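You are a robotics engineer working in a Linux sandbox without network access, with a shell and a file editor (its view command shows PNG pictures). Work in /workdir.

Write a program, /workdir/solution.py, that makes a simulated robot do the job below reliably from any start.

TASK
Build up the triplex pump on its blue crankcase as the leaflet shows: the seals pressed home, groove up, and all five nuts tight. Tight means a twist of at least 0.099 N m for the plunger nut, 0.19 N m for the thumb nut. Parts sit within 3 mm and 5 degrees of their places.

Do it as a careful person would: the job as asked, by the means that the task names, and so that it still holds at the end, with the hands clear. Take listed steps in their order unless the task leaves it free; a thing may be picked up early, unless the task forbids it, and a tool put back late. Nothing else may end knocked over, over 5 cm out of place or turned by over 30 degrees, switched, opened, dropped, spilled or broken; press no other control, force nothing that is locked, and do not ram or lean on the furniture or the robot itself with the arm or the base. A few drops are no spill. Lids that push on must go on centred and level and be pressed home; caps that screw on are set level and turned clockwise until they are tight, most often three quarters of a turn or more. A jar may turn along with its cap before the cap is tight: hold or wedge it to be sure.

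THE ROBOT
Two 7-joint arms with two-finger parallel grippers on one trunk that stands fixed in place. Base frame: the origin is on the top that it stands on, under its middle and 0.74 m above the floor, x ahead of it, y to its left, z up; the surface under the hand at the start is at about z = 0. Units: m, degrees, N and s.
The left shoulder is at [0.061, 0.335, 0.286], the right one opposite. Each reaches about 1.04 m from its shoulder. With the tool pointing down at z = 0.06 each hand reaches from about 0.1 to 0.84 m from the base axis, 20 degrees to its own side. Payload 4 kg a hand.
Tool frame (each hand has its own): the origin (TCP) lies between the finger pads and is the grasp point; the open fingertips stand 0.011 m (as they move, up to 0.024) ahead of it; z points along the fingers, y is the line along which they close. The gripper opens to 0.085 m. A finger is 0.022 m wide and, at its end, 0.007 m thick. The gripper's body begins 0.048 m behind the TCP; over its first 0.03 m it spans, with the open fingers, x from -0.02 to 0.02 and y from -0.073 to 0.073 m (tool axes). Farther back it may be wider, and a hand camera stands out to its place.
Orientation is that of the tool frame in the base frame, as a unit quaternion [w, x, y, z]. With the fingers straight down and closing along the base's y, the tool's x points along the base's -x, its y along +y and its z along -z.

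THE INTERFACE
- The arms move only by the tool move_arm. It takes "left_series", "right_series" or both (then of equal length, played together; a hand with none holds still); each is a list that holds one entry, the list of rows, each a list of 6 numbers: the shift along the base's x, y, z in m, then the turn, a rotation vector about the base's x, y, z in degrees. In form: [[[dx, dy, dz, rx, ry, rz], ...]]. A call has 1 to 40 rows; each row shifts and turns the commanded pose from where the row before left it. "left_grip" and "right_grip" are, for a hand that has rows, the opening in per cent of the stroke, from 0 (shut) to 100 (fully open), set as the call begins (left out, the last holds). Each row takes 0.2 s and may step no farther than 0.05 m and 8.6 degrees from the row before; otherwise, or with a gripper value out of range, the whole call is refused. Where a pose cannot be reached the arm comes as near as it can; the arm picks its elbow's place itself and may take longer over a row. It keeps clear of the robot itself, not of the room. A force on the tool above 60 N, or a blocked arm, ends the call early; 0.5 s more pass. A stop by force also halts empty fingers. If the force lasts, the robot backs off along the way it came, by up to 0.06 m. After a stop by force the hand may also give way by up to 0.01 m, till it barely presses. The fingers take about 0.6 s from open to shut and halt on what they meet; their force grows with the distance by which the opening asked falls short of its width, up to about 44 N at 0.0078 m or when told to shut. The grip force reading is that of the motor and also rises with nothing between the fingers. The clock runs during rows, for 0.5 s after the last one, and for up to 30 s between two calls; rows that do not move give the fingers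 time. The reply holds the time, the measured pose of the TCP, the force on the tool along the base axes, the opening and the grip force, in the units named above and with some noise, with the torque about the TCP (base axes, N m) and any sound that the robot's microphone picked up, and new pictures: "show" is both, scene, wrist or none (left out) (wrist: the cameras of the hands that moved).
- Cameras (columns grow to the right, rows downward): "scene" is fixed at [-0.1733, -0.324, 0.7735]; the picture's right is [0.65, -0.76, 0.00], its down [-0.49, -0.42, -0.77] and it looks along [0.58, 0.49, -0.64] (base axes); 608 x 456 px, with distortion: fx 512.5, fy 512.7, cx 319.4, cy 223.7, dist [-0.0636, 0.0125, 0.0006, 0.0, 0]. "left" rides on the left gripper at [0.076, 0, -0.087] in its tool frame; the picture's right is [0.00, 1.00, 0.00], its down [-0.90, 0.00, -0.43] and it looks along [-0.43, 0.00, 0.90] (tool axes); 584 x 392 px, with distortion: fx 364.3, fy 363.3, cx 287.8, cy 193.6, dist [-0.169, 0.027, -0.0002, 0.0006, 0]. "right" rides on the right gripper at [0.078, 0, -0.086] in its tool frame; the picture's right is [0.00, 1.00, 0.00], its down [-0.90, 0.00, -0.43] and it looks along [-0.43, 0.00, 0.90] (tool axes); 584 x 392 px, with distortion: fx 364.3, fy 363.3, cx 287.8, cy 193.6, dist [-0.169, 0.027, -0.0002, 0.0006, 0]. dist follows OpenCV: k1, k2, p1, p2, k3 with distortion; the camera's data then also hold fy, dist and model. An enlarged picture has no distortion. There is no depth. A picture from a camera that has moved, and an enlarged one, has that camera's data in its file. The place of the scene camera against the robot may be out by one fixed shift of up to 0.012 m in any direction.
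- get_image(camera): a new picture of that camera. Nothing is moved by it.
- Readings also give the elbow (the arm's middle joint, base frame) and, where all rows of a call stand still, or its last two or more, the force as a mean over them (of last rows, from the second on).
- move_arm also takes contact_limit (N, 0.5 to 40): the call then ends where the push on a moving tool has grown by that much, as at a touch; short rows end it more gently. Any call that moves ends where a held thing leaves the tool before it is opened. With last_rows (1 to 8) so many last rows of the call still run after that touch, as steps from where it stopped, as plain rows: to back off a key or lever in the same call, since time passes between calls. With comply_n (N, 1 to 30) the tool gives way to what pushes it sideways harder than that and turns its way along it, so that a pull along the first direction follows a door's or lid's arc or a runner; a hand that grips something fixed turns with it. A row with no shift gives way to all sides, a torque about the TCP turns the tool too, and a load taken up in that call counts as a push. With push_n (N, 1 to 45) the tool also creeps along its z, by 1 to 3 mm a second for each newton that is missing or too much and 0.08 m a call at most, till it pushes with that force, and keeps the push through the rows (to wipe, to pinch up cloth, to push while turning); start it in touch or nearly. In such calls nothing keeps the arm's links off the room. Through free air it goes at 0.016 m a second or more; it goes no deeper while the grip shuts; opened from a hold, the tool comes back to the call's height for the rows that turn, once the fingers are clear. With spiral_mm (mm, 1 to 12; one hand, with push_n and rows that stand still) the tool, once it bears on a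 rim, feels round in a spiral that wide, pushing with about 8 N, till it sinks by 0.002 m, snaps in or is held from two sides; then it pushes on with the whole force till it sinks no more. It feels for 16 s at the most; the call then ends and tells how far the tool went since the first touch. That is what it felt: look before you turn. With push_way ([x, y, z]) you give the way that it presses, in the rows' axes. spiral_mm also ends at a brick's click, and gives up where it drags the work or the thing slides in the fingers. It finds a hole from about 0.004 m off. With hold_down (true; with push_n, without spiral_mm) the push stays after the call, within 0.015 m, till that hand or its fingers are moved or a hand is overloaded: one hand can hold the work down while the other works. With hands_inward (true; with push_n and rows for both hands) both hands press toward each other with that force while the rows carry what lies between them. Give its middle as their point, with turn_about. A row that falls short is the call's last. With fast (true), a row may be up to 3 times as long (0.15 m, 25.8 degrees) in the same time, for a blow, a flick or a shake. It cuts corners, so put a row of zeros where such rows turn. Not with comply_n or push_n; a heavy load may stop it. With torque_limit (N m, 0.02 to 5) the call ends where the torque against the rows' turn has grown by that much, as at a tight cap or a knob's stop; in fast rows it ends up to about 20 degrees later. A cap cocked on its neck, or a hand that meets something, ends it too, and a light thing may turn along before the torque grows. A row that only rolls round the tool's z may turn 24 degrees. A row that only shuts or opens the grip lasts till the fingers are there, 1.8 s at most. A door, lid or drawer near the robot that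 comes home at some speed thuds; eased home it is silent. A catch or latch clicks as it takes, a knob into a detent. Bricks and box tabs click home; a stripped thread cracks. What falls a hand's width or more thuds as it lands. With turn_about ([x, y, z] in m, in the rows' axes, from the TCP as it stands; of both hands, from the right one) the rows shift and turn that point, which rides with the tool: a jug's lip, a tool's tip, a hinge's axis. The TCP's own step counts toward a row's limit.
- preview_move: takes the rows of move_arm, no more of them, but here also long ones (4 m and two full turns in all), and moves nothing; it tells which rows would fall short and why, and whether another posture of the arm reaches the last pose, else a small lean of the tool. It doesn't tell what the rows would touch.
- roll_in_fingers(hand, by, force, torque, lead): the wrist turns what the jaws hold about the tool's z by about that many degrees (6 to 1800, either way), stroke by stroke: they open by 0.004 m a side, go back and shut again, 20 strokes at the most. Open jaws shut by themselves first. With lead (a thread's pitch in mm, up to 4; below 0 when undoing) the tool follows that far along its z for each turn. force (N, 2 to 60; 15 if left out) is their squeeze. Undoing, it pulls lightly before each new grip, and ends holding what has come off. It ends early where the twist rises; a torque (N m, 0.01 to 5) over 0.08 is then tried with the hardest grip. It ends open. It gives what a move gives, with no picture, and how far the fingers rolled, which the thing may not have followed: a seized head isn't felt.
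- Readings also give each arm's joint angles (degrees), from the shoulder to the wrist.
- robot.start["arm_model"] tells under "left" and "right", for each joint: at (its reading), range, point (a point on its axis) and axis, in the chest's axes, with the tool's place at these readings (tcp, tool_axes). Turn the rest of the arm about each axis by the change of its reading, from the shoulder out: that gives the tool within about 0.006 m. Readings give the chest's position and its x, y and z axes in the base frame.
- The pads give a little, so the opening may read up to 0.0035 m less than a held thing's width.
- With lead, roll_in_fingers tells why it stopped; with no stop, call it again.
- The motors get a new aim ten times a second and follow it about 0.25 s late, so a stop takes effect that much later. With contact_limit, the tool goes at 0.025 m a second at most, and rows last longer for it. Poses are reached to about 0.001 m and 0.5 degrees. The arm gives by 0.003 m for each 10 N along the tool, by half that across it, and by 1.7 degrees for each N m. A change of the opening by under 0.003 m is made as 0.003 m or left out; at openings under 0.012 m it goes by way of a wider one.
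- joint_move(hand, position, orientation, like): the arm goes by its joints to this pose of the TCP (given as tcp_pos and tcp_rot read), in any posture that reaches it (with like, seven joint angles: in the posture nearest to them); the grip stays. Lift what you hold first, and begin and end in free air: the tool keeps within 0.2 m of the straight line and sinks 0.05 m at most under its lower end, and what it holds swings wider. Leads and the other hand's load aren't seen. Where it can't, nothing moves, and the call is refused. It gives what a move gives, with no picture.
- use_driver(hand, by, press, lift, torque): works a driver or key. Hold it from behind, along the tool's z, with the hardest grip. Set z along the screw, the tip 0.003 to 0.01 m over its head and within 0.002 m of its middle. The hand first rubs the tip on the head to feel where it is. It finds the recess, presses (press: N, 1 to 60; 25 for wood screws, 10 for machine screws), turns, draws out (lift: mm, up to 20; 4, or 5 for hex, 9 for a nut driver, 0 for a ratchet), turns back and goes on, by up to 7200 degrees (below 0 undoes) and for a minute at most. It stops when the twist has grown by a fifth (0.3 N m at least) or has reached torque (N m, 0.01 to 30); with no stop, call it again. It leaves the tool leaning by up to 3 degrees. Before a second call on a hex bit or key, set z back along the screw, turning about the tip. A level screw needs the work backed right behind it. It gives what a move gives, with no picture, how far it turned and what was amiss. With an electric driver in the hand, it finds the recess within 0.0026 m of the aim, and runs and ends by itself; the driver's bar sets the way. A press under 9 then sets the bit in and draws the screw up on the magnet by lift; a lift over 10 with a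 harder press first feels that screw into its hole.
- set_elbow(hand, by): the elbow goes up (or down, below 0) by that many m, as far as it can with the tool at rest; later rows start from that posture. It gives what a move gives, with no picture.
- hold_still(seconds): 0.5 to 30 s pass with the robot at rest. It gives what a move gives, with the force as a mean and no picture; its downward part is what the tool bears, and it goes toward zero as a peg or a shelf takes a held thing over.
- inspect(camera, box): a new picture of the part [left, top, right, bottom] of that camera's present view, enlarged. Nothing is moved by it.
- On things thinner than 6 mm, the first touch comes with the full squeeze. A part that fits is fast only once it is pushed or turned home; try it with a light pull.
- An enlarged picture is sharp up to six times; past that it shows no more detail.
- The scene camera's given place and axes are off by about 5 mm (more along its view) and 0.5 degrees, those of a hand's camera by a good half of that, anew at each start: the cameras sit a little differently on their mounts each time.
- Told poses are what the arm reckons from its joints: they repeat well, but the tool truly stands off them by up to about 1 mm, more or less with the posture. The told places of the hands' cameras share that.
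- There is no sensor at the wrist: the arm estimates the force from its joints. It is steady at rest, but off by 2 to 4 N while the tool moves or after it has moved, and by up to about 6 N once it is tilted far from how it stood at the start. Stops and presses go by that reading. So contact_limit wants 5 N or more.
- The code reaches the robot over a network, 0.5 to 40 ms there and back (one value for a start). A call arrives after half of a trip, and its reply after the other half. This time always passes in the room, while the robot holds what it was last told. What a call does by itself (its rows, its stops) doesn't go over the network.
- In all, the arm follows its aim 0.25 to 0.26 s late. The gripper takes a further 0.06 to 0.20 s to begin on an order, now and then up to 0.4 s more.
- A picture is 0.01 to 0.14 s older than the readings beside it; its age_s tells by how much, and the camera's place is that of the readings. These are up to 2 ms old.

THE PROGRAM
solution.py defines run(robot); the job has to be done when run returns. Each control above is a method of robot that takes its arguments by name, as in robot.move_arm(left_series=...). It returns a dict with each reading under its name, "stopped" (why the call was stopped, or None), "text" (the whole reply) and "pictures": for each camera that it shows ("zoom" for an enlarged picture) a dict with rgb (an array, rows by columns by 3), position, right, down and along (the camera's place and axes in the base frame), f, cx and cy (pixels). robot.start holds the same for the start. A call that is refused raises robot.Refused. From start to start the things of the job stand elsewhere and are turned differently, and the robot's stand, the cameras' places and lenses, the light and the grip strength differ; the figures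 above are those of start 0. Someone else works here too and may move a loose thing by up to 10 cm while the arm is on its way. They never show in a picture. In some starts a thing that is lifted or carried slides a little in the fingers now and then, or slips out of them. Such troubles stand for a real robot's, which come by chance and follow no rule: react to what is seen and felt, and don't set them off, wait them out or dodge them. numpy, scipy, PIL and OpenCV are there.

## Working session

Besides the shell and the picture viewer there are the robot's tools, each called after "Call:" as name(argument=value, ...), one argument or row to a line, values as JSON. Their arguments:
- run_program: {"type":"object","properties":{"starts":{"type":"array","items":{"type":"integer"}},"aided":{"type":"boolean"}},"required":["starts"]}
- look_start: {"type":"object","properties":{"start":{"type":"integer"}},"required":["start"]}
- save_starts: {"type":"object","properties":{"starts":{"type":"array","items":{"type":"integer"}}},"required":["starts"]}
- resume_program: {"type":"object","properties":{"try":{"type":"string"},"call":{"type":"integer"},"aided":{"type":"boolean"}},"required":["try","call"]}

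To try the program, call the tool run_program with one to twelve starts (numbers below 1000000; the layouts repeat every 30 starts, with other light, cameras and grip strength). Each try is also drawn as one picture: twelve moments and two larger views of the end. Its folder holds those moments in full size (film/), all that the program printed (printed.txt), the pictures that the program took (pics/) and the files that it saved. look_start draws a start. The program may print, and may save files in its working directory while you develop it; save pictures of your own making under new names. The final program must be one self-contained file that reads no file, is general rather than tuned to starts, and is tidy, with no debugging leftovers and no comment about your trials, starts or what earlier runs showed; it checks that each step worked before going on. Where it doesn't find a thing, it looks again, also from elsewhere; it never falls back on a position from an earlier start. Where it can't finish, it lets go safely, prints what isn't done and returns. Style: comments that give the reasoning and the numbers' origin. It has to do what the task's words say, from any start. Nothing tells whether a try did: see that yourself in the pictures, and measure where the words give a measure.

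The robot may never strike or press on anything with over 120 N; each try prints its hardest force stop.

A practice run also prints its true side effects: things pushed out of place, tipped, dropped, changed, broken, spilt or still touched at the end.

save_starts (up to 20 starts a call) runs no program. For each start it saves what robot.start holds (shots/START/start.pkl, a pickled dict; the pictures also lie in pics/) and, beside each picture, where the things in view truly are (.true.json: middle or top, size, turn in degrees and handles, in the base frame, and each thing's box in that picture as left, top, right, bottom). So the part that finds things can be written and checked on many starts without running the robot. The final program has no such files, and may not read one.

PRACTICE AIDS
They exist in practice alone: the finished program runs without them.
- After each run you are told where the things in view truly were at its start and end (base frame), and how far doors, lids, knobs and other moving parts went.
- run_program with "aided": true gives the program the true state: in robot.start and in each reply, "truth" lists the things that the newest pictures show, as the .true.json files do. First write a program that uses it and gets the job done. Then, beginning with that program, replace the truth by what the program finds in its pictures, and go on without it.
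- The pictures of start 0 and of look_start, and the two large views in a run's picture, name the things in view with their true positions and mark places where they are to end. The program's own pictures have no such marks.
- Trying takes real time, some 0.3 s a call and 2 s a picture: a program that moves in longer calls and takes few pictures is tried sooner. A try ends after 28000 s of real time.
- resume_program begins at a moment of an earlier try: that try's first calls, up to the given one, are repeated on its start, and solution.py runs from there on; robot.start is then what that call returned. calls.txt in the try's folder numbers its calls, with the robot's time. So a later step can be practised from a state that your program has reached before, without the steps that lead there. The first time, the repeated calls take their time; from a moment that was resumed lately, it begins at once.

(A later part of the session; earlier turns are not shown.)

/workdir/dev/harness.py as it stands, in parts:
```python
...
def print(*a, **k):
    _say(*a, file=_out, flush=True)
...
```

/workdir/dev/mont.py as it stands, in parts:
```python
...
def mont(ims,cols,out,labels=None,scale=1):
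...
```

```bash
cd /workdir && cat src/50_space.py src/60_arm.py src/70_job.py
```

```text
# ---------------------------------------------------------------------------------------------
# Room for the hand

def fingertip(opening):
    """How far the fingertips stand ahead of the TCP: each finger swings on a link of 0.057 m."""
    return 0.0243 - 0.057 + np.sqrt(0.057 ** 2 - (opening / 2 - 0.0055) ** 2)


def hand_boxes(opening):
    """The hand's outline as boxes in the tool frame, with y folded to one side. Each row holds
    the least and greatest x and y and the foremost z; all boxes reach back to the wrist."""
    half, tip = opening / 2, fingertip(opening)
    return np.array([[-0.011, 0.011, half, half + 0.007, tip],            # fingertip
                     [-0.011, 0.011, half, half + 0.013, tip - 0.007],    # finger
                     [-0.018, 0.018, -1.0, half + 0.040, tip - 0.044],    # links
                     [-0.038, 0.038, -1.0, 0.075, -0.045],                # body
                     [-0.055, 0.100, -1.0, 0.020, -0.082],                # camera and plug
                     [-0.050, 0.080, -1.0, 0.050, -0.135]])               # wrist module


def clearance(pose, boxes, points):
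    """Least distance between the hand and any of the points; zero where they touch."""
    x, y, z = ((points - pose.p) @ pose.R).T
    near = (np.abs(x) < 0.2) & (np.abs(y) < 0.2) & (z > -WRIST_TO_TCP - 0.05)
    x, y, z = x[near, None], np.abs(y[near, None]), z[near, None]
    gaps = [np.maximum(boxes[:, 0] - x, x - boxes[:, 1]), np.maximum(boxes[:, 2] - y, y - boxes[:, 3]),
            z - boxes[:, 4]]
    return float(np.sqrt(sum(np.maximum(gap, 0) ** 2 for gap in gaps).min(initial=0.01)))


def slab(xs, ys, zs, step=0.01):
    """Points that fill a box; each of xs, ys and zs is a pair of bounds."""
    ticks = [np.linspace(low, high, int(np.ceil((high - low) / step)) + 1) for low, high in (xs, ys, zs)]
    return np.stack(np.meshgrid(*ticks), axis=-1).reshape(-1, 3)


def hide_hand(view, position, axes, opening):
    """Marks the fingers and their links in a picture from the hand's own camera."""
    half, tip = opening / 2 - 0.002, fingertip(opening) + 0.002
    for side in (-1, 1):
        for width, inner, outer, front in ((0.012, 0.0, 0.015, tip), (0.019, -0.004, 0.045, tip - 0.042)):
            corners = slab((-width, width), (half + inner, half + outer), (-0.045, front))
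            view.hide(position + (corners * [1, side, 1]) @ axes.T)


def robot_points():
    """The robot's fixed parts: the column under each arm, and the trunk's foot, bracket and pole."""
    rings = [circle(0, z, 0.050 if z < 0.18 else 0.075, 24)[:, 0] + shoulder * [1, 1, 0]
             for shoulder in SHOULDERS.values() for z in np.arange(0.0, 0.37, 0.02)]
    rings += [circle(-0.16 * z, z, 0.025, 10)[:, 0] for z in np.arange(0.12, 0.8, 0.02)]
    return np.vstack([*rings, circle(0, 0.05, 0.052, 30)[:, 0], slab((-0.11, 0.07), (-0.03, 0.03), (0.115, 0.115))])


def crankcase_points(case):
    """The tops of the crankcase's plate, body and shaft, and of all that gets built on it."""
    return case.to_base(np.vstack([slab((-0.12, 0.12), (-0.062, 0.062), (0.012, 0.012), 0.006),
                                   slab((-0.093, 0.093), (-0.047, 0.047), (DECK_Z, DECK_Z), 0.006),
                                   slab((-0.125, 0.125), (-0.012, 0.012), (0.04, 0.04), 0.006),
                                   slab((-0.09, 0.09), (-0.02, 0.02), (STUD_TOP, STUD_TOP))]))


def part_points(part):
    """Points on the top of a part."""
    if part.kind is MANIFOLD:
        points = [slab((-0.06, 0.06), (-0.021, 0.021), (MANIFOLD.height,) * 2, 0.006),
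                  slab((-0.087, 0.087), (-0.009, 0.009), (EAR_TOP, EAR_TOP), 0.006),
                  slab((-0.05, 0.05), (-0.03, 0.03), (0.04, 0.04), 0.02)]      # the ports on its sides
    else:
        points = [circle(0, part.kind.height, k * part.kind.radius, 16)[:, 0] for k in (0.5, 1)]
    return part.frame.to_base(np.vstack(points))


def gap(part, places):
    """How far places on the bench lie outside a part's outline."""
    x, y, _ = np.moveaxis(part.frame.from_base(places), -1, 0)
    if part.kind is MANIFOLD:
        return np.minimum(np.hypot(np.maximum(np.abs(x) - 0.042, 0), y) - 0.024,
                          np.hypot(np.maximum(np.abs(x) - STUD_XS[1], 0), y) - EAR_RADIUS)
    return np.hypot(x, y) - part.kind.radius


class Bench:
    """What is known of the bench: where the loose parts are, and what else is in the hand's way."""

    CELL = 0.01
    FENCE = 0.36                  # the wall stands close behind the leaflet: the hand stays this side of it

    def __init__(self, case):
        self.case, self.parts = case, []
        xs, ys = np.arange(-0.7, 0.7, self.CELL), np.arange(0.45, -self.FENCE, -self.CELL)
        self.cells = case.to_base(np.stack(np.broadcast_arrays(xs[:, None], ys[None, :], 0.0), axis=-1))
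        fence = case.to_base(slab((-0.9, 0.9), (-self.FENCE,) * 2, (0.0, 0.7), 0.03))
        self.fixed = np.vstack([robot_points(), crankcase_points(case), fence])
        # A cell is known once it has been seen bare, or under a thing whose shape is known.
        self.known = (np.abs(xs[:, None]) < 0.135) & (np.abs(ys[None, :]) < 0.072)
        for foot in (*SHOULDERS.values(), up(0)):
            self.known |= np.linalg.norm((self.cells - foot)[..., :2], axis=-1) < 0.065
        self.others = self.other_things()

    def observe(self, view):
        """Takes in a picture: forgets parts that are gone, adds or corrects those that it shows."""
        for box in (((-0.125, 0.125), (-0.064, 0.064), (0.0, 0.01)), ((-0.125, 0.125), (-0.012, 0.012), (0.0, 0.04)),
                    ((-0.092, 0.092), (-0.045, 0.045), (0.0, DECK_Z)), ((-0.09, 0.09), (-0.012, 0.012), (0.0, 0.125))):
            view.hide(self.case.to_base(slab(*box, step=0.05)))
        materials = Materials(view)
        self.parts = [part for part in self.parts if not self.shown_gone(part, view, materials)]
        for part in find_parts(view, materials):
            self.add(part)
        bare = cv2.erode(cv2.blur(materials.bench, (3, 3)), np.ones((3, 3)))
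        near = np.linalg.norm(self.cells - view.eye, axis=-1) < 0.7
        seen = ((sample(bare, view.project(self.cells)) > 0.7) & near).astype(np.uint8)
        self.known |= cv2.morphologyEx(seen, cv2.MORPH_OPEN, np.ones((2, 2))) > 0
        self.others = self.other_things()

    @staticmethod
    def shown_gone(part, view, materials):
        radius = (part.kind.bore + part.kind.face) / 2
        pixels = view.project(part.frame.to_base(circle(0, part.kind.height, radius, 12)[:, 0]))
        return sample(materials.bench, pixels).mean() > 0.75

    def add(self, part):
        """Two parts cannot share a place. The manifold always wins, since its ears look like
        plungers; else the better sighting does, and of two that agree in kind, the newer."""
        def outranks(new, old):
            if (new.kind is MANIFOLD) != (old.kind is MANIFOLD):
                return new.kind is MANIFOLD
            return new.score > old.score - (0.3 if new.kind is old.kind else 0.0)

        rivals = [old for old in self.parts if min(gap(old, part.frame.p), gap(part, old.frame.p)) < 0.007
                  or old.kind is part.kind is MANIFOLD]
        if all(outranks(part, old) for old in rivals):
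            score = max([part.score] + [old.score for old in rivals if old.kind is part.kind])
            self.parts = [old for old in self.parts if not any(old is rival for rival in rivals)]
            self.parts.append(part._replace(score=score))
            self.known |= gap(part, self.cells) < 0.016

    def other_things(self):
        """Points on top of whatever covers the cells that are not known. Small things lie flat,
        under 0.04 m. A wide one is taken for a leaflet, whose board rises away from the robot
        twice as fast as it recedes, up to 0.27 m."""
        unknown = (~self.known).astype(np.uint8)
        wide = cv2.dilate(cv2.morphologyEx(unknown, cv2.MORPH_OPEN, np.ones((13, 13))), np.ones((3, 3))) & unknown
        depth = np.zeros(wide.shape)
        for row in range(wide.shape[1]):
            depth[:, row] = wide[:, row] * (depth[:, row - 1] + self.CELL)
        heights = np.where(wide, np.minimum(2 * depth, 0.27), 0.04 * unknown)
        return (self.cells + heights[..., None] * up(1))[heights > 0]

    def obstacles(self, but=None):
        return np.vstack([self.fixed, self.others] + [part_points(part) for part in self.parts if part is not but])


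# ---------------------------------------------------------------------------------------------
# Moving an arm

ROW_SHIFT, ROW_TURN, ROWS_A_CALL = 0.045, 8.0, 40         # a little under the interface's limits
OVER_ALL = 0.31                   # TCP height that clears the leaflet, the tallest thing on the bench
WAY_HEIGHTS = (0.13, 0.19, 0.25, OVER_ALL)
WAY_MARGIN = 0.02                 # the arm follows late, and so cuts its curves by about half of this


def arc(side, start, end):
    """Poses, about a row apart, that lead round the shoulder from one pose to another. The yaw
    goes the way that does not pass the wrist's end stop, where the camera faces the shoulder."""
    def polar(pose):
        out = pose.p - SHOULDERS[side]
        return np.array([bearing(out), np.hypot(*out[:2]), out[2], (pose.yaw - bearing(out)) % 360, pose.lean])

    first, change = polar(start), polar(end) - polar(start)
    length = np.hypot(np.radians(change[0]) * (first[1] + max(change[1], 0)), np.hypot(*change[1:3]))
    turn = np.hypot(change[0] + change[3], change[4])
    count = int(max(length / ROW_SHIFT, turn / ROW_TURN, abs(change[0]) / ROW_TURN)) + 1
    return [Pose(SHOULDERS[side] + about("z", way) @ [radius, 0, height], way + yaw, lean)
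            for way, radius, height, yaw, lean in first + np.linspace(0, 1, count + 1)[1:, None] * change]


def straight(start, end, step=ROW_SHIFT):
    yaw, lean = wrap(end.yaw - start.yaw), end.lean - start.lean
    count = int(max(np.linalg.norm(end.p - start.p) / step, np.hypot(yaw, lean) / ROW_TURN)) + 1
    return [Pose(start.p + k * (end.p - start.p), start.yaw + k * yaw, start.lean + k * lean)
            for k in np.linspace(0, 1, count + 1)[1:]]


def route(side, start, goal, boxes, points):
    """Legs of a way between two poses that is in reach and keeps clear, or None. It goes up,
    across and down: as low as it can, and by a detour round the shoulder only if it must."""
    def room(pose):
        return clearance(pose, boxes, points)

    def detour(pose, height, radius):
        out = (pose.p - SHOULDERS[side]) * [1, 1, 0]
        return Pose(SHOULDERS[side] * [1, 1, 0] + radius * unit(out) + up(height), pose.yaw)

    def passable(leg, margin):
        return all(in_reach(side, pose, 1.0) and room(pose) >= margin for pose in leg)

    lowest = max(start.p[2], goal.p[2])
    rising, sinking = (min(WAY_MARGIN, 0.6 * room(pose)) for pose in (start, goal))
    for radius in (None, 0.34, 0.28, 0.45):
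        for height in [lowest] + [z for z in WAY_HEIGHTS if z > lowest + 0.01]:
            first, last = start.at_height(height), goal.at_height(height)
            stops = [first, last] if radius is None else [first, detour(first, height, radius),
                                                          detour(last, height, radius), last]
            legs = [straight(start, first), *(arc(side, a, b) for a, b in zip(stops, stops[1:])), straight(last, goal)]
            margins = [rising, *[min(WAY_MARGIN, 0.8 * room(first), 0.8 * room(last))] * (len(legs) - 2), sinking]
            if all(map(passable, legs, margins)) and (height > 0.3 or min(room(first), room(last)) > 0.008):
                return legs
    return None


class Arm:
    def __init__(self, robot, side):
        self.robot, self.side = robot, side
        self.mount, self.opening = np.zeros(6), STROKE
        self.take(robot.start)
        self.resume()

    def take(self, reply):
        self.reply = reply
        w, x, y, z = self.read("tcp_rot")
        self.p, self.R = np.array(self.read("tcp_pos")), Rotation.from_quat([x, y, z, w]).as_matrix()

    def read(self, name):
        return self.reply[f"{self.side}_{name}"]

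    def resume(self):
        """Rows count from the commanded pose, which a stop or a built-in move leaves at the hand."""
        self.aim_p, self.aim_R = self.p, self.R
        self.pose = Pose.nearest_to(self.p, self.R)

    def follow(self, poses, opening=None, **options):
        """Goes through the poses, one to a row. Returns why it stopped early, or None."""
        if opening is not None:
            self.opening = opening
            options[f"{self.side}_grip"] = float(np.clip(100 * opening / STROKE, 0, 100))
        for first in range(0, len(poses), ROWS_A_CALL):
            rows = []
            for pose in poses[first:first + ROWS_A_CALL]:
                rows.append([float(v) for v in (*(pose.p - self.aim_p), *turn_between(self.aim_R, pose.R))])
                self.pose, self.aim_p, self.aim_R = pose, pose.p, pose.R
            self.take(self.robot.move_arm(**{f"{self.side}_series": [rows]}, **options))
            if self.reply["stopped"]:
                self.resume()
                return self.reply["stopped"]
        return None

    def arrived(self):
        return (np.linalg.norm(self.p - self.pose.p) < 0.004
                and np.linalg.norm(turn_between(self.R, self.pose.R)) < 2)

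    def swing(self, pose):
        """Goes by the joints, which also sets the elbow straight up."""
        x, y, z, w = Rotation.from_matrix(pose.R).as_quat()
        try:
            self.take(self.robot.joint_move(hand=self.side, position=pose.p.tolist(), orientation=[w, x, y, z],
                                            like=posture(self.side, pose).tolist()))
        except self.robot.Refused as refusal:
            raise Trouble(f"the {self.side} arm finds no way: {refusal}")
        self.pose, self.aim_p, self.aim_R = pose, pose.p, pose.R
        if not self.arrived():
            self.resume()
            raise Trouble(f"the {self.side} arm was held up: {self.reply['stopped']}")

    def lift_elbow(self):
        """Turning the tool lets the elbow sag sideways; the reach is reckoned with it upright."""
        if abs(self.read("joint angles")[2]) > 35:
            self.take(self.robot.set_elbow(hand=self.side, by=0.3))

    def draw_in(self):
        """Rises and comes back from over the leaflet, since a move by the joints may sink."""
        out = (self.p - SHOULDERS[self.side]) * [1, 1, 0]
        place = SHOULDERS[self.side] * [1, 1, 0] + 0.38 * unit(out) + up(0.38)
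        self.follow(straight(self.pose, self.pose.at_height(max(self.p[2], 0.33)))
                    + straight(self.pose.at_height(max(self.p[2], 0.33)), Pose(place, self.pose.yaw)))

    def look(self):
        return View(self.robot.get_image(camera=self.side)["pictures"][self.side], self.mount)


# ---------------------------------------------------------------------------------------------
# The job

FENCE = 0.33                      # leaflet and wall stand behind the crankcase: the hand goes no further


class Job:
    def __init__(self, robot):
        self.robot = robot
        self.case, score = rough_crankcase([View(picture) for picture in robot.start["pictures"].values()])
        self.face_robot()
        near, far = sorted(SHOULDERS, key=lambda side: np.linalg.norm(SHOULDERS[side] - self.case.p))
        self.arm, self.spare = Arm(robot, near), Arm(robot, far)
        self.views = []

    def face_robot(self):
        """The crankcase is the same from both sides; its y is taken to point to the robot's side."""
        if self.case.from_base(up(0))[1] < 0:
            self.case = Frame(self.case.p, self.case.yaw + 180)

    def fixed_points(self):
        fence = self.case.to_base(slab((-0.9, 0.9), (-FENCE, -FENCE), (0.0, 0.7), 0.03))
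        return np.vstack([robot_points(), crankcase_points(self.case), fence])

    def raise_spare(self):
        """One arm does it all. The other points up, where nothing else ever gets to."""
        shoulder = SHOULDERS[self.spare.side]
        way = bearing(self.case.to_base([0, 0.15, 0]) - shoulder)
        self.spare.draw_in()
        self.spare.swing(Pose(shoulder + about("z", way) @ [0.42, 0, 0.70], way + 180, -105))

    def vantage(self, point, height):
        """A pose at that height from which the camera looks at a point, as steeply as it can."""
        points, boxes, options = self.fixed_points(), hand_boxes(STROKE), []
        for yaw in range(0, 360, 15):
            for lean in range(-50, 21, 10):
                pose = Pose.viewing(point, yaw, lean, 0.0)
                sight = pose.R @ about("y", -CAMERA_SLANT)[:, 2]
                pose = pose.moved(sight * (height - pose.p[2]) / sight[2])
                if in_reach(self.arm.side, pose):
                    cost = abs(lean + CAMERA_SLANT) + 0.7 * len(arc(self.arm.side, self.arm.pose, pose))
                    options.append((cost, pose))
        for _, pose in sorted(options, key=lambda option: option[0]):
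            if clearance(pose, boxes, points) > 0.03:
                return pose
        return None

    def go(self, pose):
        arm = self.arm
        arm.lift_elbow()
        legs = route(arm.side, arm.pose, pose, hand_boxes(STROKE), self.fixed_points())
        print('go', posture(arm.side, pose).round(), legs and [len(leg) for leg in legs])
        if legs is None:
            return
        arm.follow([p for leg in legs for p in leg] + [pose])
        if not arm.arrived():
            print('SHORT', arm.p - pose.p)
            arm.resume()
            arm.swing(pose)

    def find_crankcase(self):
        arm = self.arm
        arm.draw_in()
        ring = [Pose.viewing(self.case.p + up(0.05), yaw, 0, 0.27) for yaw in range(0, 360, 5)]
        ring = sorted((pose for pose in ring if in_reach(arm.side, pose) and in_reach(arm.side, pose.at_height(OVER_ALL))), key=lambda pose: posture(arm.side, pose)[6])
        if arm.read("joint angles")[6] > 0:
            ring.reverse()
        arm.swing(ring[0].at_height(OVER_ALL))
        views = [arm.look()]
        self.case, score = rough_crankcase(views)
        self.face_robot()
        for k in np.linspace(0, len(ring) - 1, 4).astype(int):
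            self.go(Pose.viewing(self.case.p + up(0.05), ring[k].yaw, 0, 0.27))
            views.append(arm.look())
        self.case, arm.mount, share = calibrate(views, self.case)
        print('case', score, self.case.p, self.case.yaw, arm.mount * 1000, share)
        self.views += views

    def survey(self):
        spots = [(-0.3, -0.1), (-0.3, 0.17), (0.0, 0.2), (0.3, 0.17), (0.3, -0.1), (0.0, -0.1)]
        for x, y in spots:
            pose = self.vantage(self.case.to_base([x, y, 0]), OVER_ALL)
            if pose:
                self.go(pose)
                self.views.append(self.arm.look())


def run(robot):
    job = Job(robot)
    job.raise_spare()
    job.find_crankcase()
    job.survey()
```

```bash
cd /workdir && cat dev/harness.py dev/data.py dev/t11.py dev/mont.py dev/base.py
```

```text
# ---- development harness (not part of the final program)
import pickle as _pickle, time as _time, traceback as _tb
np.set_printoptions(precision=4, suppress=True, linewidth=200)
_run = run
_say = print; _out = open('debug.txt', 'w')
def print(*a, **k):
    _say(*a, file=_out, flush=True)
class _Spy:
    def __init__(s, robot):
        s._r = robot; s.start = robot.start; s.Refused = robot.Refused; s.log = []; s.t = 0
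        s.log.append(('start', {}, s._slim(robot.start)))
    def _slim(s, o):
        o = dict(o); o['pictures'] = {c: {k: v for k, v in p.items() if k != 'rgb'} for c, p in o.get('pictures', {}).items()}
        return o
    def __getattr__(s, name):
        def call(**k):
            t0 = _time.time()
            try: o = getattr(s._r, name)(**k)
            except s.Refused as e:
                print('   REFUSED', name, e); raise
            s.log.append((name, k, s._slim(o)))
            h = k.get('hand') or ('left' if 'left_series' in k else 'right')
            if h + '_tcp_pos' in o and name not in ('get_image', 'inspect'):
                ex = [x for x in o['text'].split('\n') if x.startswith(('heard', 'fingers', 'strokes'))]
                n = len(k[h + '_series'][0]) if name == 'move_arm' else ''
                print(f"   #{len(s.log)-1} {name[:5]} {h[0]}{n} t{o['t']} p{np.array(o[h+'_tcp_pos'])} F{np.array(o[h+'_contact_force'])} Tz{o[h+'_ft_torque'][2]} w{o[h+'_width']} q{np.round(o[h+'_joint angles']).astype(int)}", (o['stopped'] or '')[:110], *ex)
            return o
        return call
def run(robot):
    spy = _Spy(robot); t0 = _time.time(); globals()['SPY'] = spy
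    try: _run(spy)
    except Exception: print(_tb.format_exc()); _say(_tb.format_exc()[-600:])
    finally:
        _pickle.dump(spy.log, open('log.pkl', 'wb')); print('real', round(_time.time() - t0), 'from', _time.strftime('%H:%M:%S', _time.gmtime(t0)))
import sys;sys.path[:0]=['.','dev']
from sol import *
from mont import *
import pickle,glob,re,json,time
np.set_printoptions(precision=4,suppress=True,linewidth=200)
NAMES={'ceramic plunger':'plunger','plunger nut':'plunger nut','brass ring':'brass ring','plunger seal':'seal','thumb nut':'thumb nut','pump manifold':'manifold'}
class Run:
    def __init__(s,d):
        s.d=d=d if d.startswith('runs') else 'runs/'+d;s.log=pickle.load(open(d+'/log.pkl','rb'));txt=open(d+'/debug.txt').read()
        m=re.search(r'^case \S+ \[(.*?)\] (\S+) \[(.*?)\]',txt,re.M)
        s.case=Frame([float(v) for v in m[1].split()],float(m[2]));s.mount=np.array([float(v) for v in m[3].split()])/1000
        files=[f for f in sorted(glob.glob(d+'/pics/*.png')) if '/000_' not in f];s.pics=[];k=0;s.truth={}
        for i,(name,args,o) in enumerate(s.log):
            for t in o.get('truth',[]):
                if t['name'] in NAMES and i<40: s.truth[(NAMES[t['name']],*t['centre'][:2])]=t
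            if i==0: continue
            for c,p in o['pictures'].items():
                s.pics.append((i,c,p,files[k]));k+=1
        s.side=s.pics[0][1]
    def view(s,k):
        i,c,p,f=s.pics[k];v=View(dict(p,rgb=np.array(Image.open(f).convert('RGB'))),s.mount);v.call=i
        o=[o for n,a,o in s.log[:i+1] if s.side+'_tcp_pos' in o][-1];q=o[s.side+'_tcp_rot']
        v.tcp=np.array(o[s.side+'_tcp_pos']);v.R=Rotation.from_quat([*q[1:],q[0]]).as_matrix();v.w=o[s.side+'_width'];v.zoom=c=='zoom'
        if c!='zoom':hide_hand(v,v.tcp,v.R,v.w)
        return v
    def at(s,call):
        return s.view([p[0] for p in s.pics].index(call))
    def views(s): return [s.view(k) for k in range(len(s.pics))]
def runs(*pats): return [Run(d) for p in pats for d in sorted(glob.glob('runs/'+p))]
from data import *
ims=[]
for r in runs(*sys.argv[1:]):
    B=Bench(r.case);t0=time.time()
    for v in r.views():
        if v.call>40 or v.zoom: break
        B.observe(v)
    left=dict(r.truth);msg=[]
    for p in B.parts:
        d,key=min((np.hypot(x-p.frame.p[0],y-p.frame.p[1]),(kk,x,y)) for kk,x,y in r.truth)
        if d<.012 and key[0]==p.kind.name and key in left:
            left.pop(key)
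            if p.score<.7 or d>.005: msg.append(f"weak {p.kind.name} {p.score:.2f} {d*1000:.0f}mm")
        else: msg.append(f"FALSE {p.kind.name} {p.score:.2f} {r.case.from_base(p.frame.p)[:2].round(2)}")
    print(r.d[5:],f"{time.time()-t0:.1f}s",len(r.truth),'missed',list(left),*msg,sep='; ')
    im=np.zeros((330,560,3),np.uint8)
    px=lambda P:np.c_[(.7-r.case.from_base(P)[:,0])*400,(r.case.from_base(P)[:,1]+.37)*400].astype(int)
    for (x,y),z in zip(px(B.others),B.others[:,2]):cv2.rectangle(im,(x-2,y-2),(x+1,y+1),(80+int(z*600),60,60),-1)
    for (x,y) in px(B.fixed):cv2.circle(im,(x,y),0,(0,120,255))
    for p in B.parts:
        for (x,y) in px(part_points(p)):cv2.circle(im,(x,y),0,(255,255,0))
    ims.append(im)
mont(ims[:12],3,'view/a.png')
import pickle,numpy as np,sys
from PIL import Image,ImageDraw
def mont(ims,cols,out,labels=None,scale=1):
    ims=[Image.fromarray(i) if isinstance(i,np.ndarray) else i for i in ims]
    if scale!=1: ims=[i.resize((int(i.width*scale),int(i.height*scale)),Image.LANCZOS) for i in ims]
    w=max(i.width for i in ims);h=max(i.height for i in ims)
    rows=(len(ims)+cols-1)//cols
    M=Image.new('RGB',(w*cols,h*rows))
    for k,i in enumerate(ims):
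        M.paste(i,((k%cols)*w,(k//cols)*h))
        if labels: ImageDraw.Draw(M).text(((k%cols)*w+3,(k//cols)*h+3),str(labels[k]),fill=(255,255,0))
    M.save(out)
if __name__=='__main__':
    for a in (0,6,12):
        ims=[pickle.load(open(f'shots/{s}/start.pkl','rb'))['pictures']['scene']['rgb'] for s in range(a,a+6)]
        mont(ims,3,f'view/sc{a}.png',list(range(a,a+6)))
import numpy as np, cv2, pickle, json
from scipy.spatial.transform import Rotation as Rot
def q2R(q): return Rot.from_quat([q[1],q[2],q[3],q[0]]).as_matrix()
def R2q(R):
    q=Rot.from_matrix(R).as_quat(); return [float(q[3]),float(q[0]),float(q[1]),float(q[2])]
DOWN=np.diag([-1.,1,-1])
def rz(a): return Rot.from_euler('z',a,degrees=True).as_matrix()
def ry(a): return Rot.from_euler('y',a,degrees=True).as_matrix()
def rx(a): return Rot.from_euler('x',a,degrees=True).as_matrix()
class Arm:
    def __init__(s,robot,h):
        s.r=robot;s.h=h;s.last=robot.start
        s.p=np.array(robot.start[h+'_tcp_pos']);s.R=q2R(robot.start[h+'_tcp_rot'])
    def sync(s,o):
        s.last=o
        s.p=np.array(o[s.h+'_tcp_pos']);s.R=q2R(o[s.h+'_tcp_rot'])
    def go(s,p=None,R=None,grip=None,step=0.04,n=None,**kw):
        p=s.p if p is None else np.array(p,float);R=s.R if R is None else R
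        d=p-s.p;w=Rot.from_matrix(R@s.R.T).as_rotvec(degrees=True)
        if n is None: n=max(1,int(np.ceil(max(np.linalg.norm(d)/step,np.linalg.norm(w)/8))))
        a={s.h+'_series':[[list(map(float,np.r_[d/n,w/n]))]*n]}
        if grip is not None:a[s.h+'_grip']=grip
        o=s.r.move_arm(**a,**kw); s.last=o
        if o['stopped']: s.sync(o)
        else: s.p=p;s.R=R
        return o
def proj(pic,P):
    P=np.atleast_2d(P)-pic['position']
    x=P@pic['right']/(P@pic['along']);y=P@pic['down']/(P@pic['along'])
    if 'dist' in pic and pic['dist'] is not None:
        k1,k2,p1,p2,k3=pic['dist'];r2=x*x+y*y;g=1+k1*r2+k2*r2*r2+k3*r2**3
        x,y=x*g+2*p1*x*y+p2*(r2+2*x*x),y*g+p1*(r2+2*y*y)+2*p2*x*y
    return np.c_[pic['f']*x+pic['cx'],pic.get('fy',pic['f'])*y+pic['cy']]
def zoom(robot,cam,pic,P,rad):
    u=proj(pic,P)[0];d=(np.array(P)-pic['position'])@pic['along'];r=rad*pic['f']/d
    H,W=pic['rgb'].shape[:2]
    b=[max(0,u[0]-r*W/H),max(0,u[1]-r),min(W,u[0]+r*W/H),min(H,u[1]+r)]
    return robot.inspect(camera=cam,box=[int(round(v)) for v in b])
def ori(yaw,tilt=0): return rz(yaw)@ry(-tilt)@DOWN
CAM=np.array([0.077,0,-0.0865]);ALONG=np.array([-0.434,0,0.901])
def view(P,yaw,tilt,d,up=0):
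    R=ori(yaw,tilt); a=Rot.from_euler('y',-up,degrees=True).apply(ALONG)
    return np.array(P)-R@(CAM+a*d),R
LOG=[]
def keep(o,h,tag):
    for c,p in o['pictures'].items():
        LOG.append(dict(tag=tag,cam=c,hand=h,pic=p,o={k:v for k,v in o.items() if k!='pictures'}))
def dump(): pickle.dump(LOG,open('log.pkl','wb'))
SIDE={'left':1,'right':-1}
def shoulder(h): return np.array([0.06,0.33*SIDE[h],0.2858])
L1,L2,L3=0.4208,0.3143,0.3095
def posture(h,p,R):
    w=np.array(p)-L3*R[:,2]-shoulder(h);d=np.linalg.norm(w)
    c=(d*d-L1*L1-L2*L2)/(2*L1*L2)
    if abs(c)>1: return None
    j4=np.arccos(c);az=np.degrees(np.arctan2(w[1],w[0]))
    j2=np.arctan2(np.hypot(w[0],w[1]),w[2])-np.arctan2(L2*np.sin(j4),L1+L2*c)
    M=(rz(az)@ry(np.degrees(j2+j4))).T@R@np.diag([-1.,-1,1])
    a,b,cc=Rot.from_matrix(M).as_euler('ZYZ',degrees=True)
    s=SIDE[h]
    return np.array([-s*az,np.degrees(j2),0,np.degrees(j4),s*a,b,s*cc])
def jm(A,p,R):
    q=posture(A.h,p,R);t0=A.last['t']
    o=A.r.joint_move(hand=A.h,position=[float(v) for v in p],orientation=R2q(R),like=[float(v) for v in q])
    A.last=o;A.p=np.array(p,float);A.R=R
    print('jm',q.round(0),o[A.h+'_joint angles'],'err',(np.array(o[A.h+'_tcp_pos'])-p).round(4),'t',o['t'],o['stopped'],extra(o))
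    return o
def extra(o): return [x for x in o['text'].split('\n') if not x.startswith(('left','right','chest','t:','stopped in'))]
def mv(A,p=None,R=None,**k):
    o=A.go(p,R,**k);q=posture(A.h,A.p,A.R)
    print('mv',None if q is None else q.round(0),o[A.h+'_joint angles'],'err',(np.array(o[A.h+'_tcp_pos'])-A.p).round(4),np.linalg.norm(Rot.from_matrix(q2R(o[A.h+'_tcp_rot'])@A.R.T).as_rotvec(degrees=True)).round(2),'F',o[A.h+'_contact_force'],'t',o['t'],o['stopped'],extra(o))
    return o
np.set_printoptions(precision=4,suppress=True,linewidth=200)
def tr(o,name,near):
    T=[t for t in o.get('truth',[]) if t['name']==name]
    if not T: return None
    t=min(T,key=lambda t:np.linalg.norm(np.array(t['centre'][:2])-near[:2]));return {k:v for k,v in t.items() if k not in('size','name')}
def rep(A,tag,o=None):
    o=o or A.last;h=A.h
    print(tag,'t',o['t'],'p',o[h+'_tcp_pos'],'F',o[h+'_contact_force'],'Tz',o[h+'_ft_torque'][2],'w',o[h+'_width'],o[h+'_finger_force'],'j7',o[h+'_joint angles'][2],o[h+'_joint angles'][6],(o['stopped'] or '')[:70],extra(o))
def pct(w): return w/0.085*100
def tip(w): return .0243-(.057-np.sqrt(.057**2-(w/2-.0055)**2))
def settle(A):
    for k in range(2):
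        o=A.last;e=A.p-o[A.h+'_tcp_pos']
        if np.abs(e).max()<.00025: break
        A.last=A.r.move_arm(**{A.h+'_series':[[[float(v) for v in e]+[0,0,0],[0]*6]]})
        print('  settle',e*1000,(A.p-A.last[A.h+'_tcp_pos'])*1000)
def pick(A,xy,R,z,w):
    mv(A,[A.p[0],A.p[1],max(.2,A.p[2])])
    mv(A,[*xy,.2],R,grip=pct(w+.016));A.go([*xy,z+.03]);A.go([*xy,z],step=.008);rep(A,'down')
    A.go(grip=0,n=1);rep(A,'shut');A.go([*xy,.2]);rep(A,'up')
def shot(A,name,P,rad=.03):
    o=A.r.get_image(camera=A.h);z=zoom(A.r,A.h,o['pictures'][A.h],P,rad);print('   truth',tr(z,name,np.array(P)));keep(z,A.h,name)

def stroke(A,deg,dz=0,step=24,**k):
    n=int(np.ceil(abs(deg)/step))
    o=A.r.move_arm(**{A.h+'_series':[[[0,0,dz/n,0,0,-deg/n]]*n]},**k);A.last=o
    if o['stopped']: A.sync(o)
    else: A.p=A.p+[0,0,dz];A.R=rz(-deg)@A.R
    return o
```

```bash
cd /workdir && ls runs/009_start0 runs/011_start16 && cat runs/009_start0/printed.txt | cut -c1-260 | head -150
```

```text
runs/009_start0:
calls.txt
film
film.png
log.pkl
pics
printed.txt
solution.py

runs/011_start16:
calls.txt
debug.txt
film
film.png
log.pkl
pics
printed.txt
solution.py
mv [ 28.  21.   0. 122.   0.  37.  62.] [25.3, 21.3, -2.8, 121.9, 1.2, 36.9, 61.3] err [-0.0006  0.0004  0.0002] 0.4 F [-1.8, 2.6, 0.5] t 228.3 None []
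roll 0.14 t 240.4 p [0.3607, 0.1706, 0.1168] F [-2.6, 1.4, -0.4] Tz 0.13 w 0.0248 0.1 j7 -7.2 73.1 the twist at the wrist rose to the torque asked for ['fingers rolled: 8.0', 'strokes: 2', 'stopped: the twist at the wrist rose to the torque asked for']
     -58.0
roll 0.14 t 251.1 p [0.3608, 0.1705, 0.1168] F [-1.9, 2.2, -0.8] Tz 0.02 w 0.0248 0.0 j7 -7.9 74.0 the twist at the wrist rose to the torque asked for ['fingers rolled: 2.0', 'strokes: 2', 'stopped: the twist at the wrist rose to the torque asked for']
     -60.0
roll 0.20 t 262.3 p [0.3606, 0.1701, 0.1167] F [-1.0, 2.5, -0.8] Tz 0.19 w 0.0248 0.2 j7 -9.4 76.9 the twist at the wrist rose to the torque asked for ['fingers rolled: 2.0', 'strokes: 2', 'stopped: the twist at the wrist rose to the torque asked for']
     -62.0
roll 0.30 t 272.0 p [0.361, 0.1694, 0.1165] F [-2.1, 0.8, -1.1] Tz -0.09 w 0.0248 0.1 j7 -58.4 160.1  ['fingers rolled: 120.0', 'strokes: 2']
     -64.0
roll 0.45 t 288.7 p [0.361, 0.1694, 0.1169] F [-1.7, 1.7, -0.3] Tz 0.04 w 0.0248 0.0 j7 -68.0 151.9  ['fingers rolled: 120.0', 'strokes: 2']
     -66.0
mv [  28.   12.    0.  115.   -0.   53. -158.] [-26.1, 34.0, -79.5, 113.1, 37.3, 65.1, 160.8] err [-0.0001  0.0003  0.0002] 0.36 F [-2.2, 1.0, -0.6] t 289.8 None []
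jm [49. 38.  0. 73.  0. 69. 50.] [48.1, 37.5, -2.1, 73.1, 1.6, 69.3, 48.7] err [-0.0006 -0.0003 -0.0003] t 296.1 None []
before t 297.4 p [0.419, -0.0873, 0.1997] F [-2.3, 2.1, -0.1] Tz 0.0 w 0.0664 0.0 j7 -2.1 48.8  []
shut t 305.6 p [0.4194, -0.0869, 0.0481] F [-1.3, 3.1, 0.3] Tz 0.08 w 0.042 43.5 j7 -1.5 48.7  []
up t 308.2 p [0.4194, -0.0872, 0.2001] F [-1.5, 1.6, -5.3] Tz -0.02 w 0.042 43.4 j7 -2.9 48.6  []
   truth {'centre': [0.419, -0.087, 0.18], 'yaw': 81.0, 'tilt': 0, 'foot_top_z': [0.152, 0.208]}
mv [ 28.  12.   0. 115.   0.  53.  62.] [29.6, 12.2, 2.1, 114.5, -0.6, 53.3, 63.0] err [ 0.0006 -0.0009 -0.0005] 0.08 F [-0.9, 2.8, -5.0] t 310.9 None []
mv [ 28.  14.   0. 117.  -0.  49.  62.] [29.4, 14.3, 1.9, 116.7, -0.7, 48.9, 63.1] err [ 0.0008 -0.0008 -0.0006] 0.18 F [-2.0, 1.2, -3.4] t 311.6 None []
   truth {'centre': [0.361, 0.169, 0.158], 'yaw': 90.0, 'tilt': 0, 'foot_top_z': [0.129, 0.186]}
in t 315.6 p [0.361, 0.1698, 0.1058] F [-2.4, 3.7, -3.0] Tz 0.26 w 0.042 43.3 j7 1.1 63.1 stopped in row 17 (left hand): the force on the tool changed by as muc []
   truth {'centre': [0.36, 0.169, 0.086], 'yaw': 90.0, 'tilt': 0, 'foot_top_z': [0.058, 0.114]}
in2 t 316.9 p [0.361, 0.1699, 0.1058] F [-1.5, 3.0, -3.4] Tz 0.19 w 0.042 43.5 j7 0.9 63.0 stopped in row 4 (left hand): the force on the tool changed by as much []
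   truth {'centre': [0.36, 0.169, 0.086], 'yaw': 90.0, 'tilt': 0, 'foot_top_z': [0.058, 0.114]}
mv [ 28.  12.   0. 115.   0.  53.  62.] [28.0, 11.8, 0.2, 114.8, -0.1, 53.2, 62.3] err [-0.0011  0.0002  0.0008] 0.14 F [-1.9, 1.1, -0.8] t 319.8 None []
   truth {'centre': [0.36, 0.17, 0.086], 'yaw': 90.0, 'tilt': 0, 'foot_top_z': [0.058, 0.114]}
mv [ 28.  12.   0. 115.   0.  53.  62.] [28.0, 12.0, 0.2, 114.7, -0.1, 53.3, 62.3] err [-0.0008  0.      0.0003] 0.0 F [-2.2, 1.1, -0.9] t 320.6 None []
mv [-16.  23.   0.  99.   0.  58. 106.] [-7.6, 22.5, 12.1, 99.4, -5.4, 58.6, 111.6] err [-0.0006 -0.0011  0.    ] 0.08 F [-1.4, 1.9, -0.2] t 323.4 None []
down t 326.2 p [0.4727, 0.4492, 0.0265] F [-1.3, 2.7, 0.8] Tz 0.15 w 0.0424 0.1 j7 8.1 115.8  []
shut t 328.1 p [0.4719, 0.4499, 0.0265] F [-1.4, 1.9, 0.2] Tz 0.14 w 0.0252 43.5 j7 8.0 116.0  []
up t 329.7 p [0.4716, 0.4499, 0.2005] F [-2.2, 1.7, -1.6] Tz 0.06 w 0.0252 43.9 j7 11.7 111.6  []
jm [ 15.   9.   0. 119.   0.  52. -15.] [15.3, 8.5, 0.5, 119.2, -0.2, 52.1, -14.9] err [ 0.0004 -0.0002  0.0003] t 336.8 None []
mv [ 15.  13.   0. 124.   0.  43. -15.] [15.2, 13.2, 0.4, 123.8, -0.3, 42.8, -14.8] err [-0.0002  0.0001  0.0002] 0.34 F [-1.4, 1.1, -0.3] t 337.7 None []
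   truth {'centre': [0.359, 0.248, 0.136], 'yaw': -17.0, 'tilt': 0, 'foot_top_z': [0.129, 0.144]}
nut on t 340.1 p [0.3617, 0.2481, 0.1432] F [-0.1, 1.5, -0.4] Tz 0.18 w 0.0252 43.9 j7 0.4 -14.7 stopped in row 9 (left hand): the force on the tool changed by as much []
   truth {'centre': [0.36, 0.248, 0.123], 'yaw': -16.0, 'tilt': 0, 'foot_top_z': [0.116, 0.13]}
roll t 390.0 p [0.3608, 0.2478, 0.14] F [-2.9, 1.7, -0.5] Tz -0.2 w 0.038 0.0 j7 -73.3 116.4  ['fingers rolled: 720.0', 'strokes: 5']
   truth {'centre': [0.36, 0.248, 0.121], 'yaw': -16.0, 'tilt': 0, 'foot_top_z': [0.114, 0.128]}
roll t 448.9 p [0.3597, 0.2482, 0.1374] F [-1.2, 1.2, -0.8] Tz 0.0 w 0.038 0.0 j7 -73.3 115.6  ['fingers rolled: 720.0', 'strokes: 5']
   truth {'centre': [0.36, 0.248, 0.118], 'yaw': -15.0, 'tilt': 0, 'foot_top_z': [0.111, 0.125]}
roll t 507.9 p [0.3607, 0.2481, 0.1343] F [-2.0, 1.6, -0.9] Tz 0.19 w 0.038 0.1 j7 -73.6 114.7  ['fingers rolled: 720.0', 'strokes: 5']
   truth {'centre': [0.36, 0.248, 0.116], 'yaw': -15.0, 'tilt': 0, 'foot_top_z': [0.109, 0.123]}
roll t 519.4 p [0.3606, 0.2481, 0.1335] F [-2.7, 2.1, 0.0] Tz -0.03 w 0.038 0.0 j7 -77.1 126.2 the twist at the wrist rose to the torque asked for ['fingers rolled: 11.0', 'strokes: 2', 'stopped: the twist at the wrist rose to the torque asked for']
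   truth {'centre': [0.36, 0.248, 0.116], 'yaw': -31.0, 'tilt': 0, 'foot_top_z': [0.109, 0.123]}
roll 0.25 t 530.9 p [0.3608, 0.2483, 0.1328] F [-3.6, 2.2, -0.7] Tz 0.18 w 0.0376 0.1 j7 -78.1 130.2 the twist at the wrist rose to the torque asked for ['fingers rolled: 1.0', 'strokes: 2', 'stopped: the twist at the wrist rose to the torque asked for']
     -36.0
roll 0.35 t 542.7 p [0.3612, 0.2482, 0.1327] F [-1.5, 2.6, -0.4] Tz 0.22 w 0.0376 0.1 j7 -78.7 133.1 the twist at the wrist rose to the torque asked for ['fingers rolled: 2.0', 'strokes: 2', 'stopped: the twist at the wrist rose to the torque asked for']
     -38.0
roll 0.50 t 559.1 p [0.3613, 0.2486, 0.1327] F [0.3, 2.3, 0.4] Tz 0.03 w 0.038 0.1 j7 -77.3 134.2  ['fingers rolled: 120.0', 'strokes: 2']
     -42.0
roll 0.80 t 575.7 p [0.3611, 0.2483, 0.1326] F [-1.7, 3.9, -0.3] Tz -0.01 w 0.038 0.1 j7 -75.9 135.0  ['fingers rolled: 120.0', 'strokes: 2']
     -42.0
```

View /workdir/start0/pics/000_scene.png

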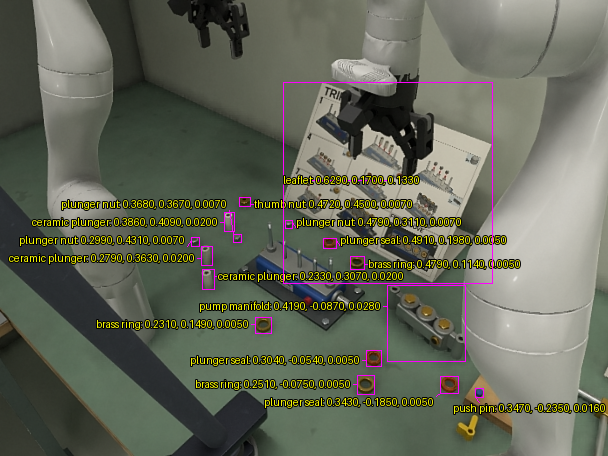

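```bash
cd /workdir && ls shots/3 shots/3/pics && python3 - <<'E'
import json,glob,collections
for s in range(30):
    T={}
    for f in glob.glob(f'shots/{s}/**/*.true.json',recursive=True):
        d=json.load(open(f)); L=d if isinstance(d,list) else d.get('things',d)
        for t in L:
            c=t.get('centre') or t.get('top')
            T[(t['name'],*c[:2])]=t
    c=collections.Counter(k[0] for k in T)
    print(s,sum(c[n] for n in ['ceramic plunger','plunger nut','brass ring','plunger seal','thumb nut','pump manifold']),{k:v for k,v in c.items() if k not in ['ceramic plunger','plunger nut','brass ring','plunger seal','thumb nut','pump manifold']})
print(L[:3])
E
```

```text
shots/3:
pics
start.pkl

shots/3/pics:
000_left.json
000_left.png
000_left.true.json
000_right.json
000_right.png
000_right.true.json
000_scene.json
000_scene.png
000_scene.true.json
0 14 {'leaflet': 1, 'push pin': 1}
1 15 {'push pin': 1}
2 14 {'push pin': 1, 'trigger spring': 1}
3 14 {'push pin': 1, 'trigger spring': 1}
4 14 {'leaflet': 1, 'safety catch': 1}
5 15 {'push pin': 1}
6 15 {'push pin': 1}
7 15 {'push pin': 1}
8 13 {'leaflet': 1, 'push pin': 1, 'safety catch': 1}
9 15 {'push pin': 1}
10 15 {'leaflet': 1}
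11 14 {'leaflet': 1, 'push pin': 1}
12 15 {'leaflet': 1}
13 14 {'push pin': 1, 'leaflet': 1}
14 15 {'leaflet': 1}
15 15 {'leaflet': 1}
16 14 {'leaflet': 1, 'safety catch': 1}
17 15 {'leaflet': 1}
18 14 {'leaflet': 1, 'push pin': 1}
19 15 {'leaflet': 1}
20 15 {'leaflet': 1}
21 15 {'leaflet': 1}
22 15 {'leaflet': 1}
23 15 {'leaflet': 1}
24 15 {'leaflet': 1}
25 15 {'leaflet': 1}
26 15 {'leaflet': 1}
27 15 {'leaflet': 1}
28 15 {'leaflet': 1}
29 14 {'leaflet': 1}
[{'name': 'ceramic plunger', 'centre': [0.18, -0.05, 0.02], 'size': [0.018, 0.018, 0.04], 'yaw': -139.0, 'tilt': 0, 'foot_top_z': [0.0, 0.04]}, {'name': 'brass ring', 'centre': [0.272, -0.234, 0.005], 'size': [0.03, 0.03, 0.01], 'yaw': 26.0, 'tilt': 0, 'foot_top_z': [0.0, 0.01]}, {'name': 'ceramic plunger', 'centre': [0.104, -0.049, 0.02], 'size': [0.018, 0.018, 0.04], 'yaw': -118.0, 'tilt': 0, 'foot_top_z': [0.0, 0.04]}]
```

```bash
cd /workdir && python3 - <<'E'
import sys;sys.path[:0]=['.','dev']
import pickle,numpy as np
from mont import *
ims=[];lab=[]
for r in ('007','008','009'):
    L=pickle.load(open(f'runs/{r}_start0/log.pkl','rb'))
    for k,e in enumerate(L):
        print(r,k,e['tag'],e['cam'],e['pic']['rgb'].shape,round(e['pic']['f']))
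        ims.append(e['pic']['rgb']);lab.append(f"{r} {k} {e['tag']}")
mont(ims,5,'view/a.png',lab,0.5)
E
```

```text
007 0 ceramic plunger zoom (391, 584, 3) 808
007 1 ceramic plunger zoom (391, 584, 3) 712
007 2 ceramic plunger zoom (391, 584, 3) 1120
007 3 plunger nut zoom (391, 584, 3) 1233
007 4 plunger nut zoom (391, 584, 3) 873
007 5 plunger nut zoom (391, 584, 3) 1258
007 6 plunger nut zoom (391, 584, 3) 1245
007 7 plunger nut zoom (391, 584, 3) 1232
007 8 plunger nut zoom (391, 584, 3) 1219
007 9 plunger nut zoom (391, 584, 3) 1209
008 0 ceramic plunger zoom (391, 584, 3) 1119
008 1 plunger nut zoom (391, 584, 3) 1219
008 2 plunger nut zoom (391, 584, 3) 1182
008 3 plunger nut zoom (391, 584, 3) 1171
008 4 brass ring zoom (391, 584, 3) 913
008 5 brass ring zoom (391, 584, 3) 1241
008 6 plunger seal zoom (391, 584, 3) 900
008 7 plunger seal zoom (391, 584, 3) 768
008 8 plunger seal zoom (391, 584, 3) 768
008 9 plunger seal zoom (391, 584, 3) 764
008 10 plunger seal zoom (391, 584, 3) 762
008 11 plunger seal zoom (391, 584, 3) 762
008 12 plunger seal zoom (391, 584, 3) 1252
009 0 pump manifold zoom (391, 584, 3) 298
009 1 pump manifold zoom (391, 584, 3) 297
009 2 pump manifold zoom (391, 584, 3) 297
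009 3 pump manifold zoom (391, 584, 3) 297
009 4 pump manifold zoom (391, 584, 3) 383
009 5 thumb nut zoom (391, 584, 3) 879
009 6 thumb nut zoom (391, 584, 3) 795
009 7 thumb nut zoom (391, 584, 3) 806
009 8 thumb nut zoom (391, 584, 3) 790
009 9 thumb nut zoom (391, 584, 3) 766
009 10 thumb nut zoom (391, 584, 3) 764
```

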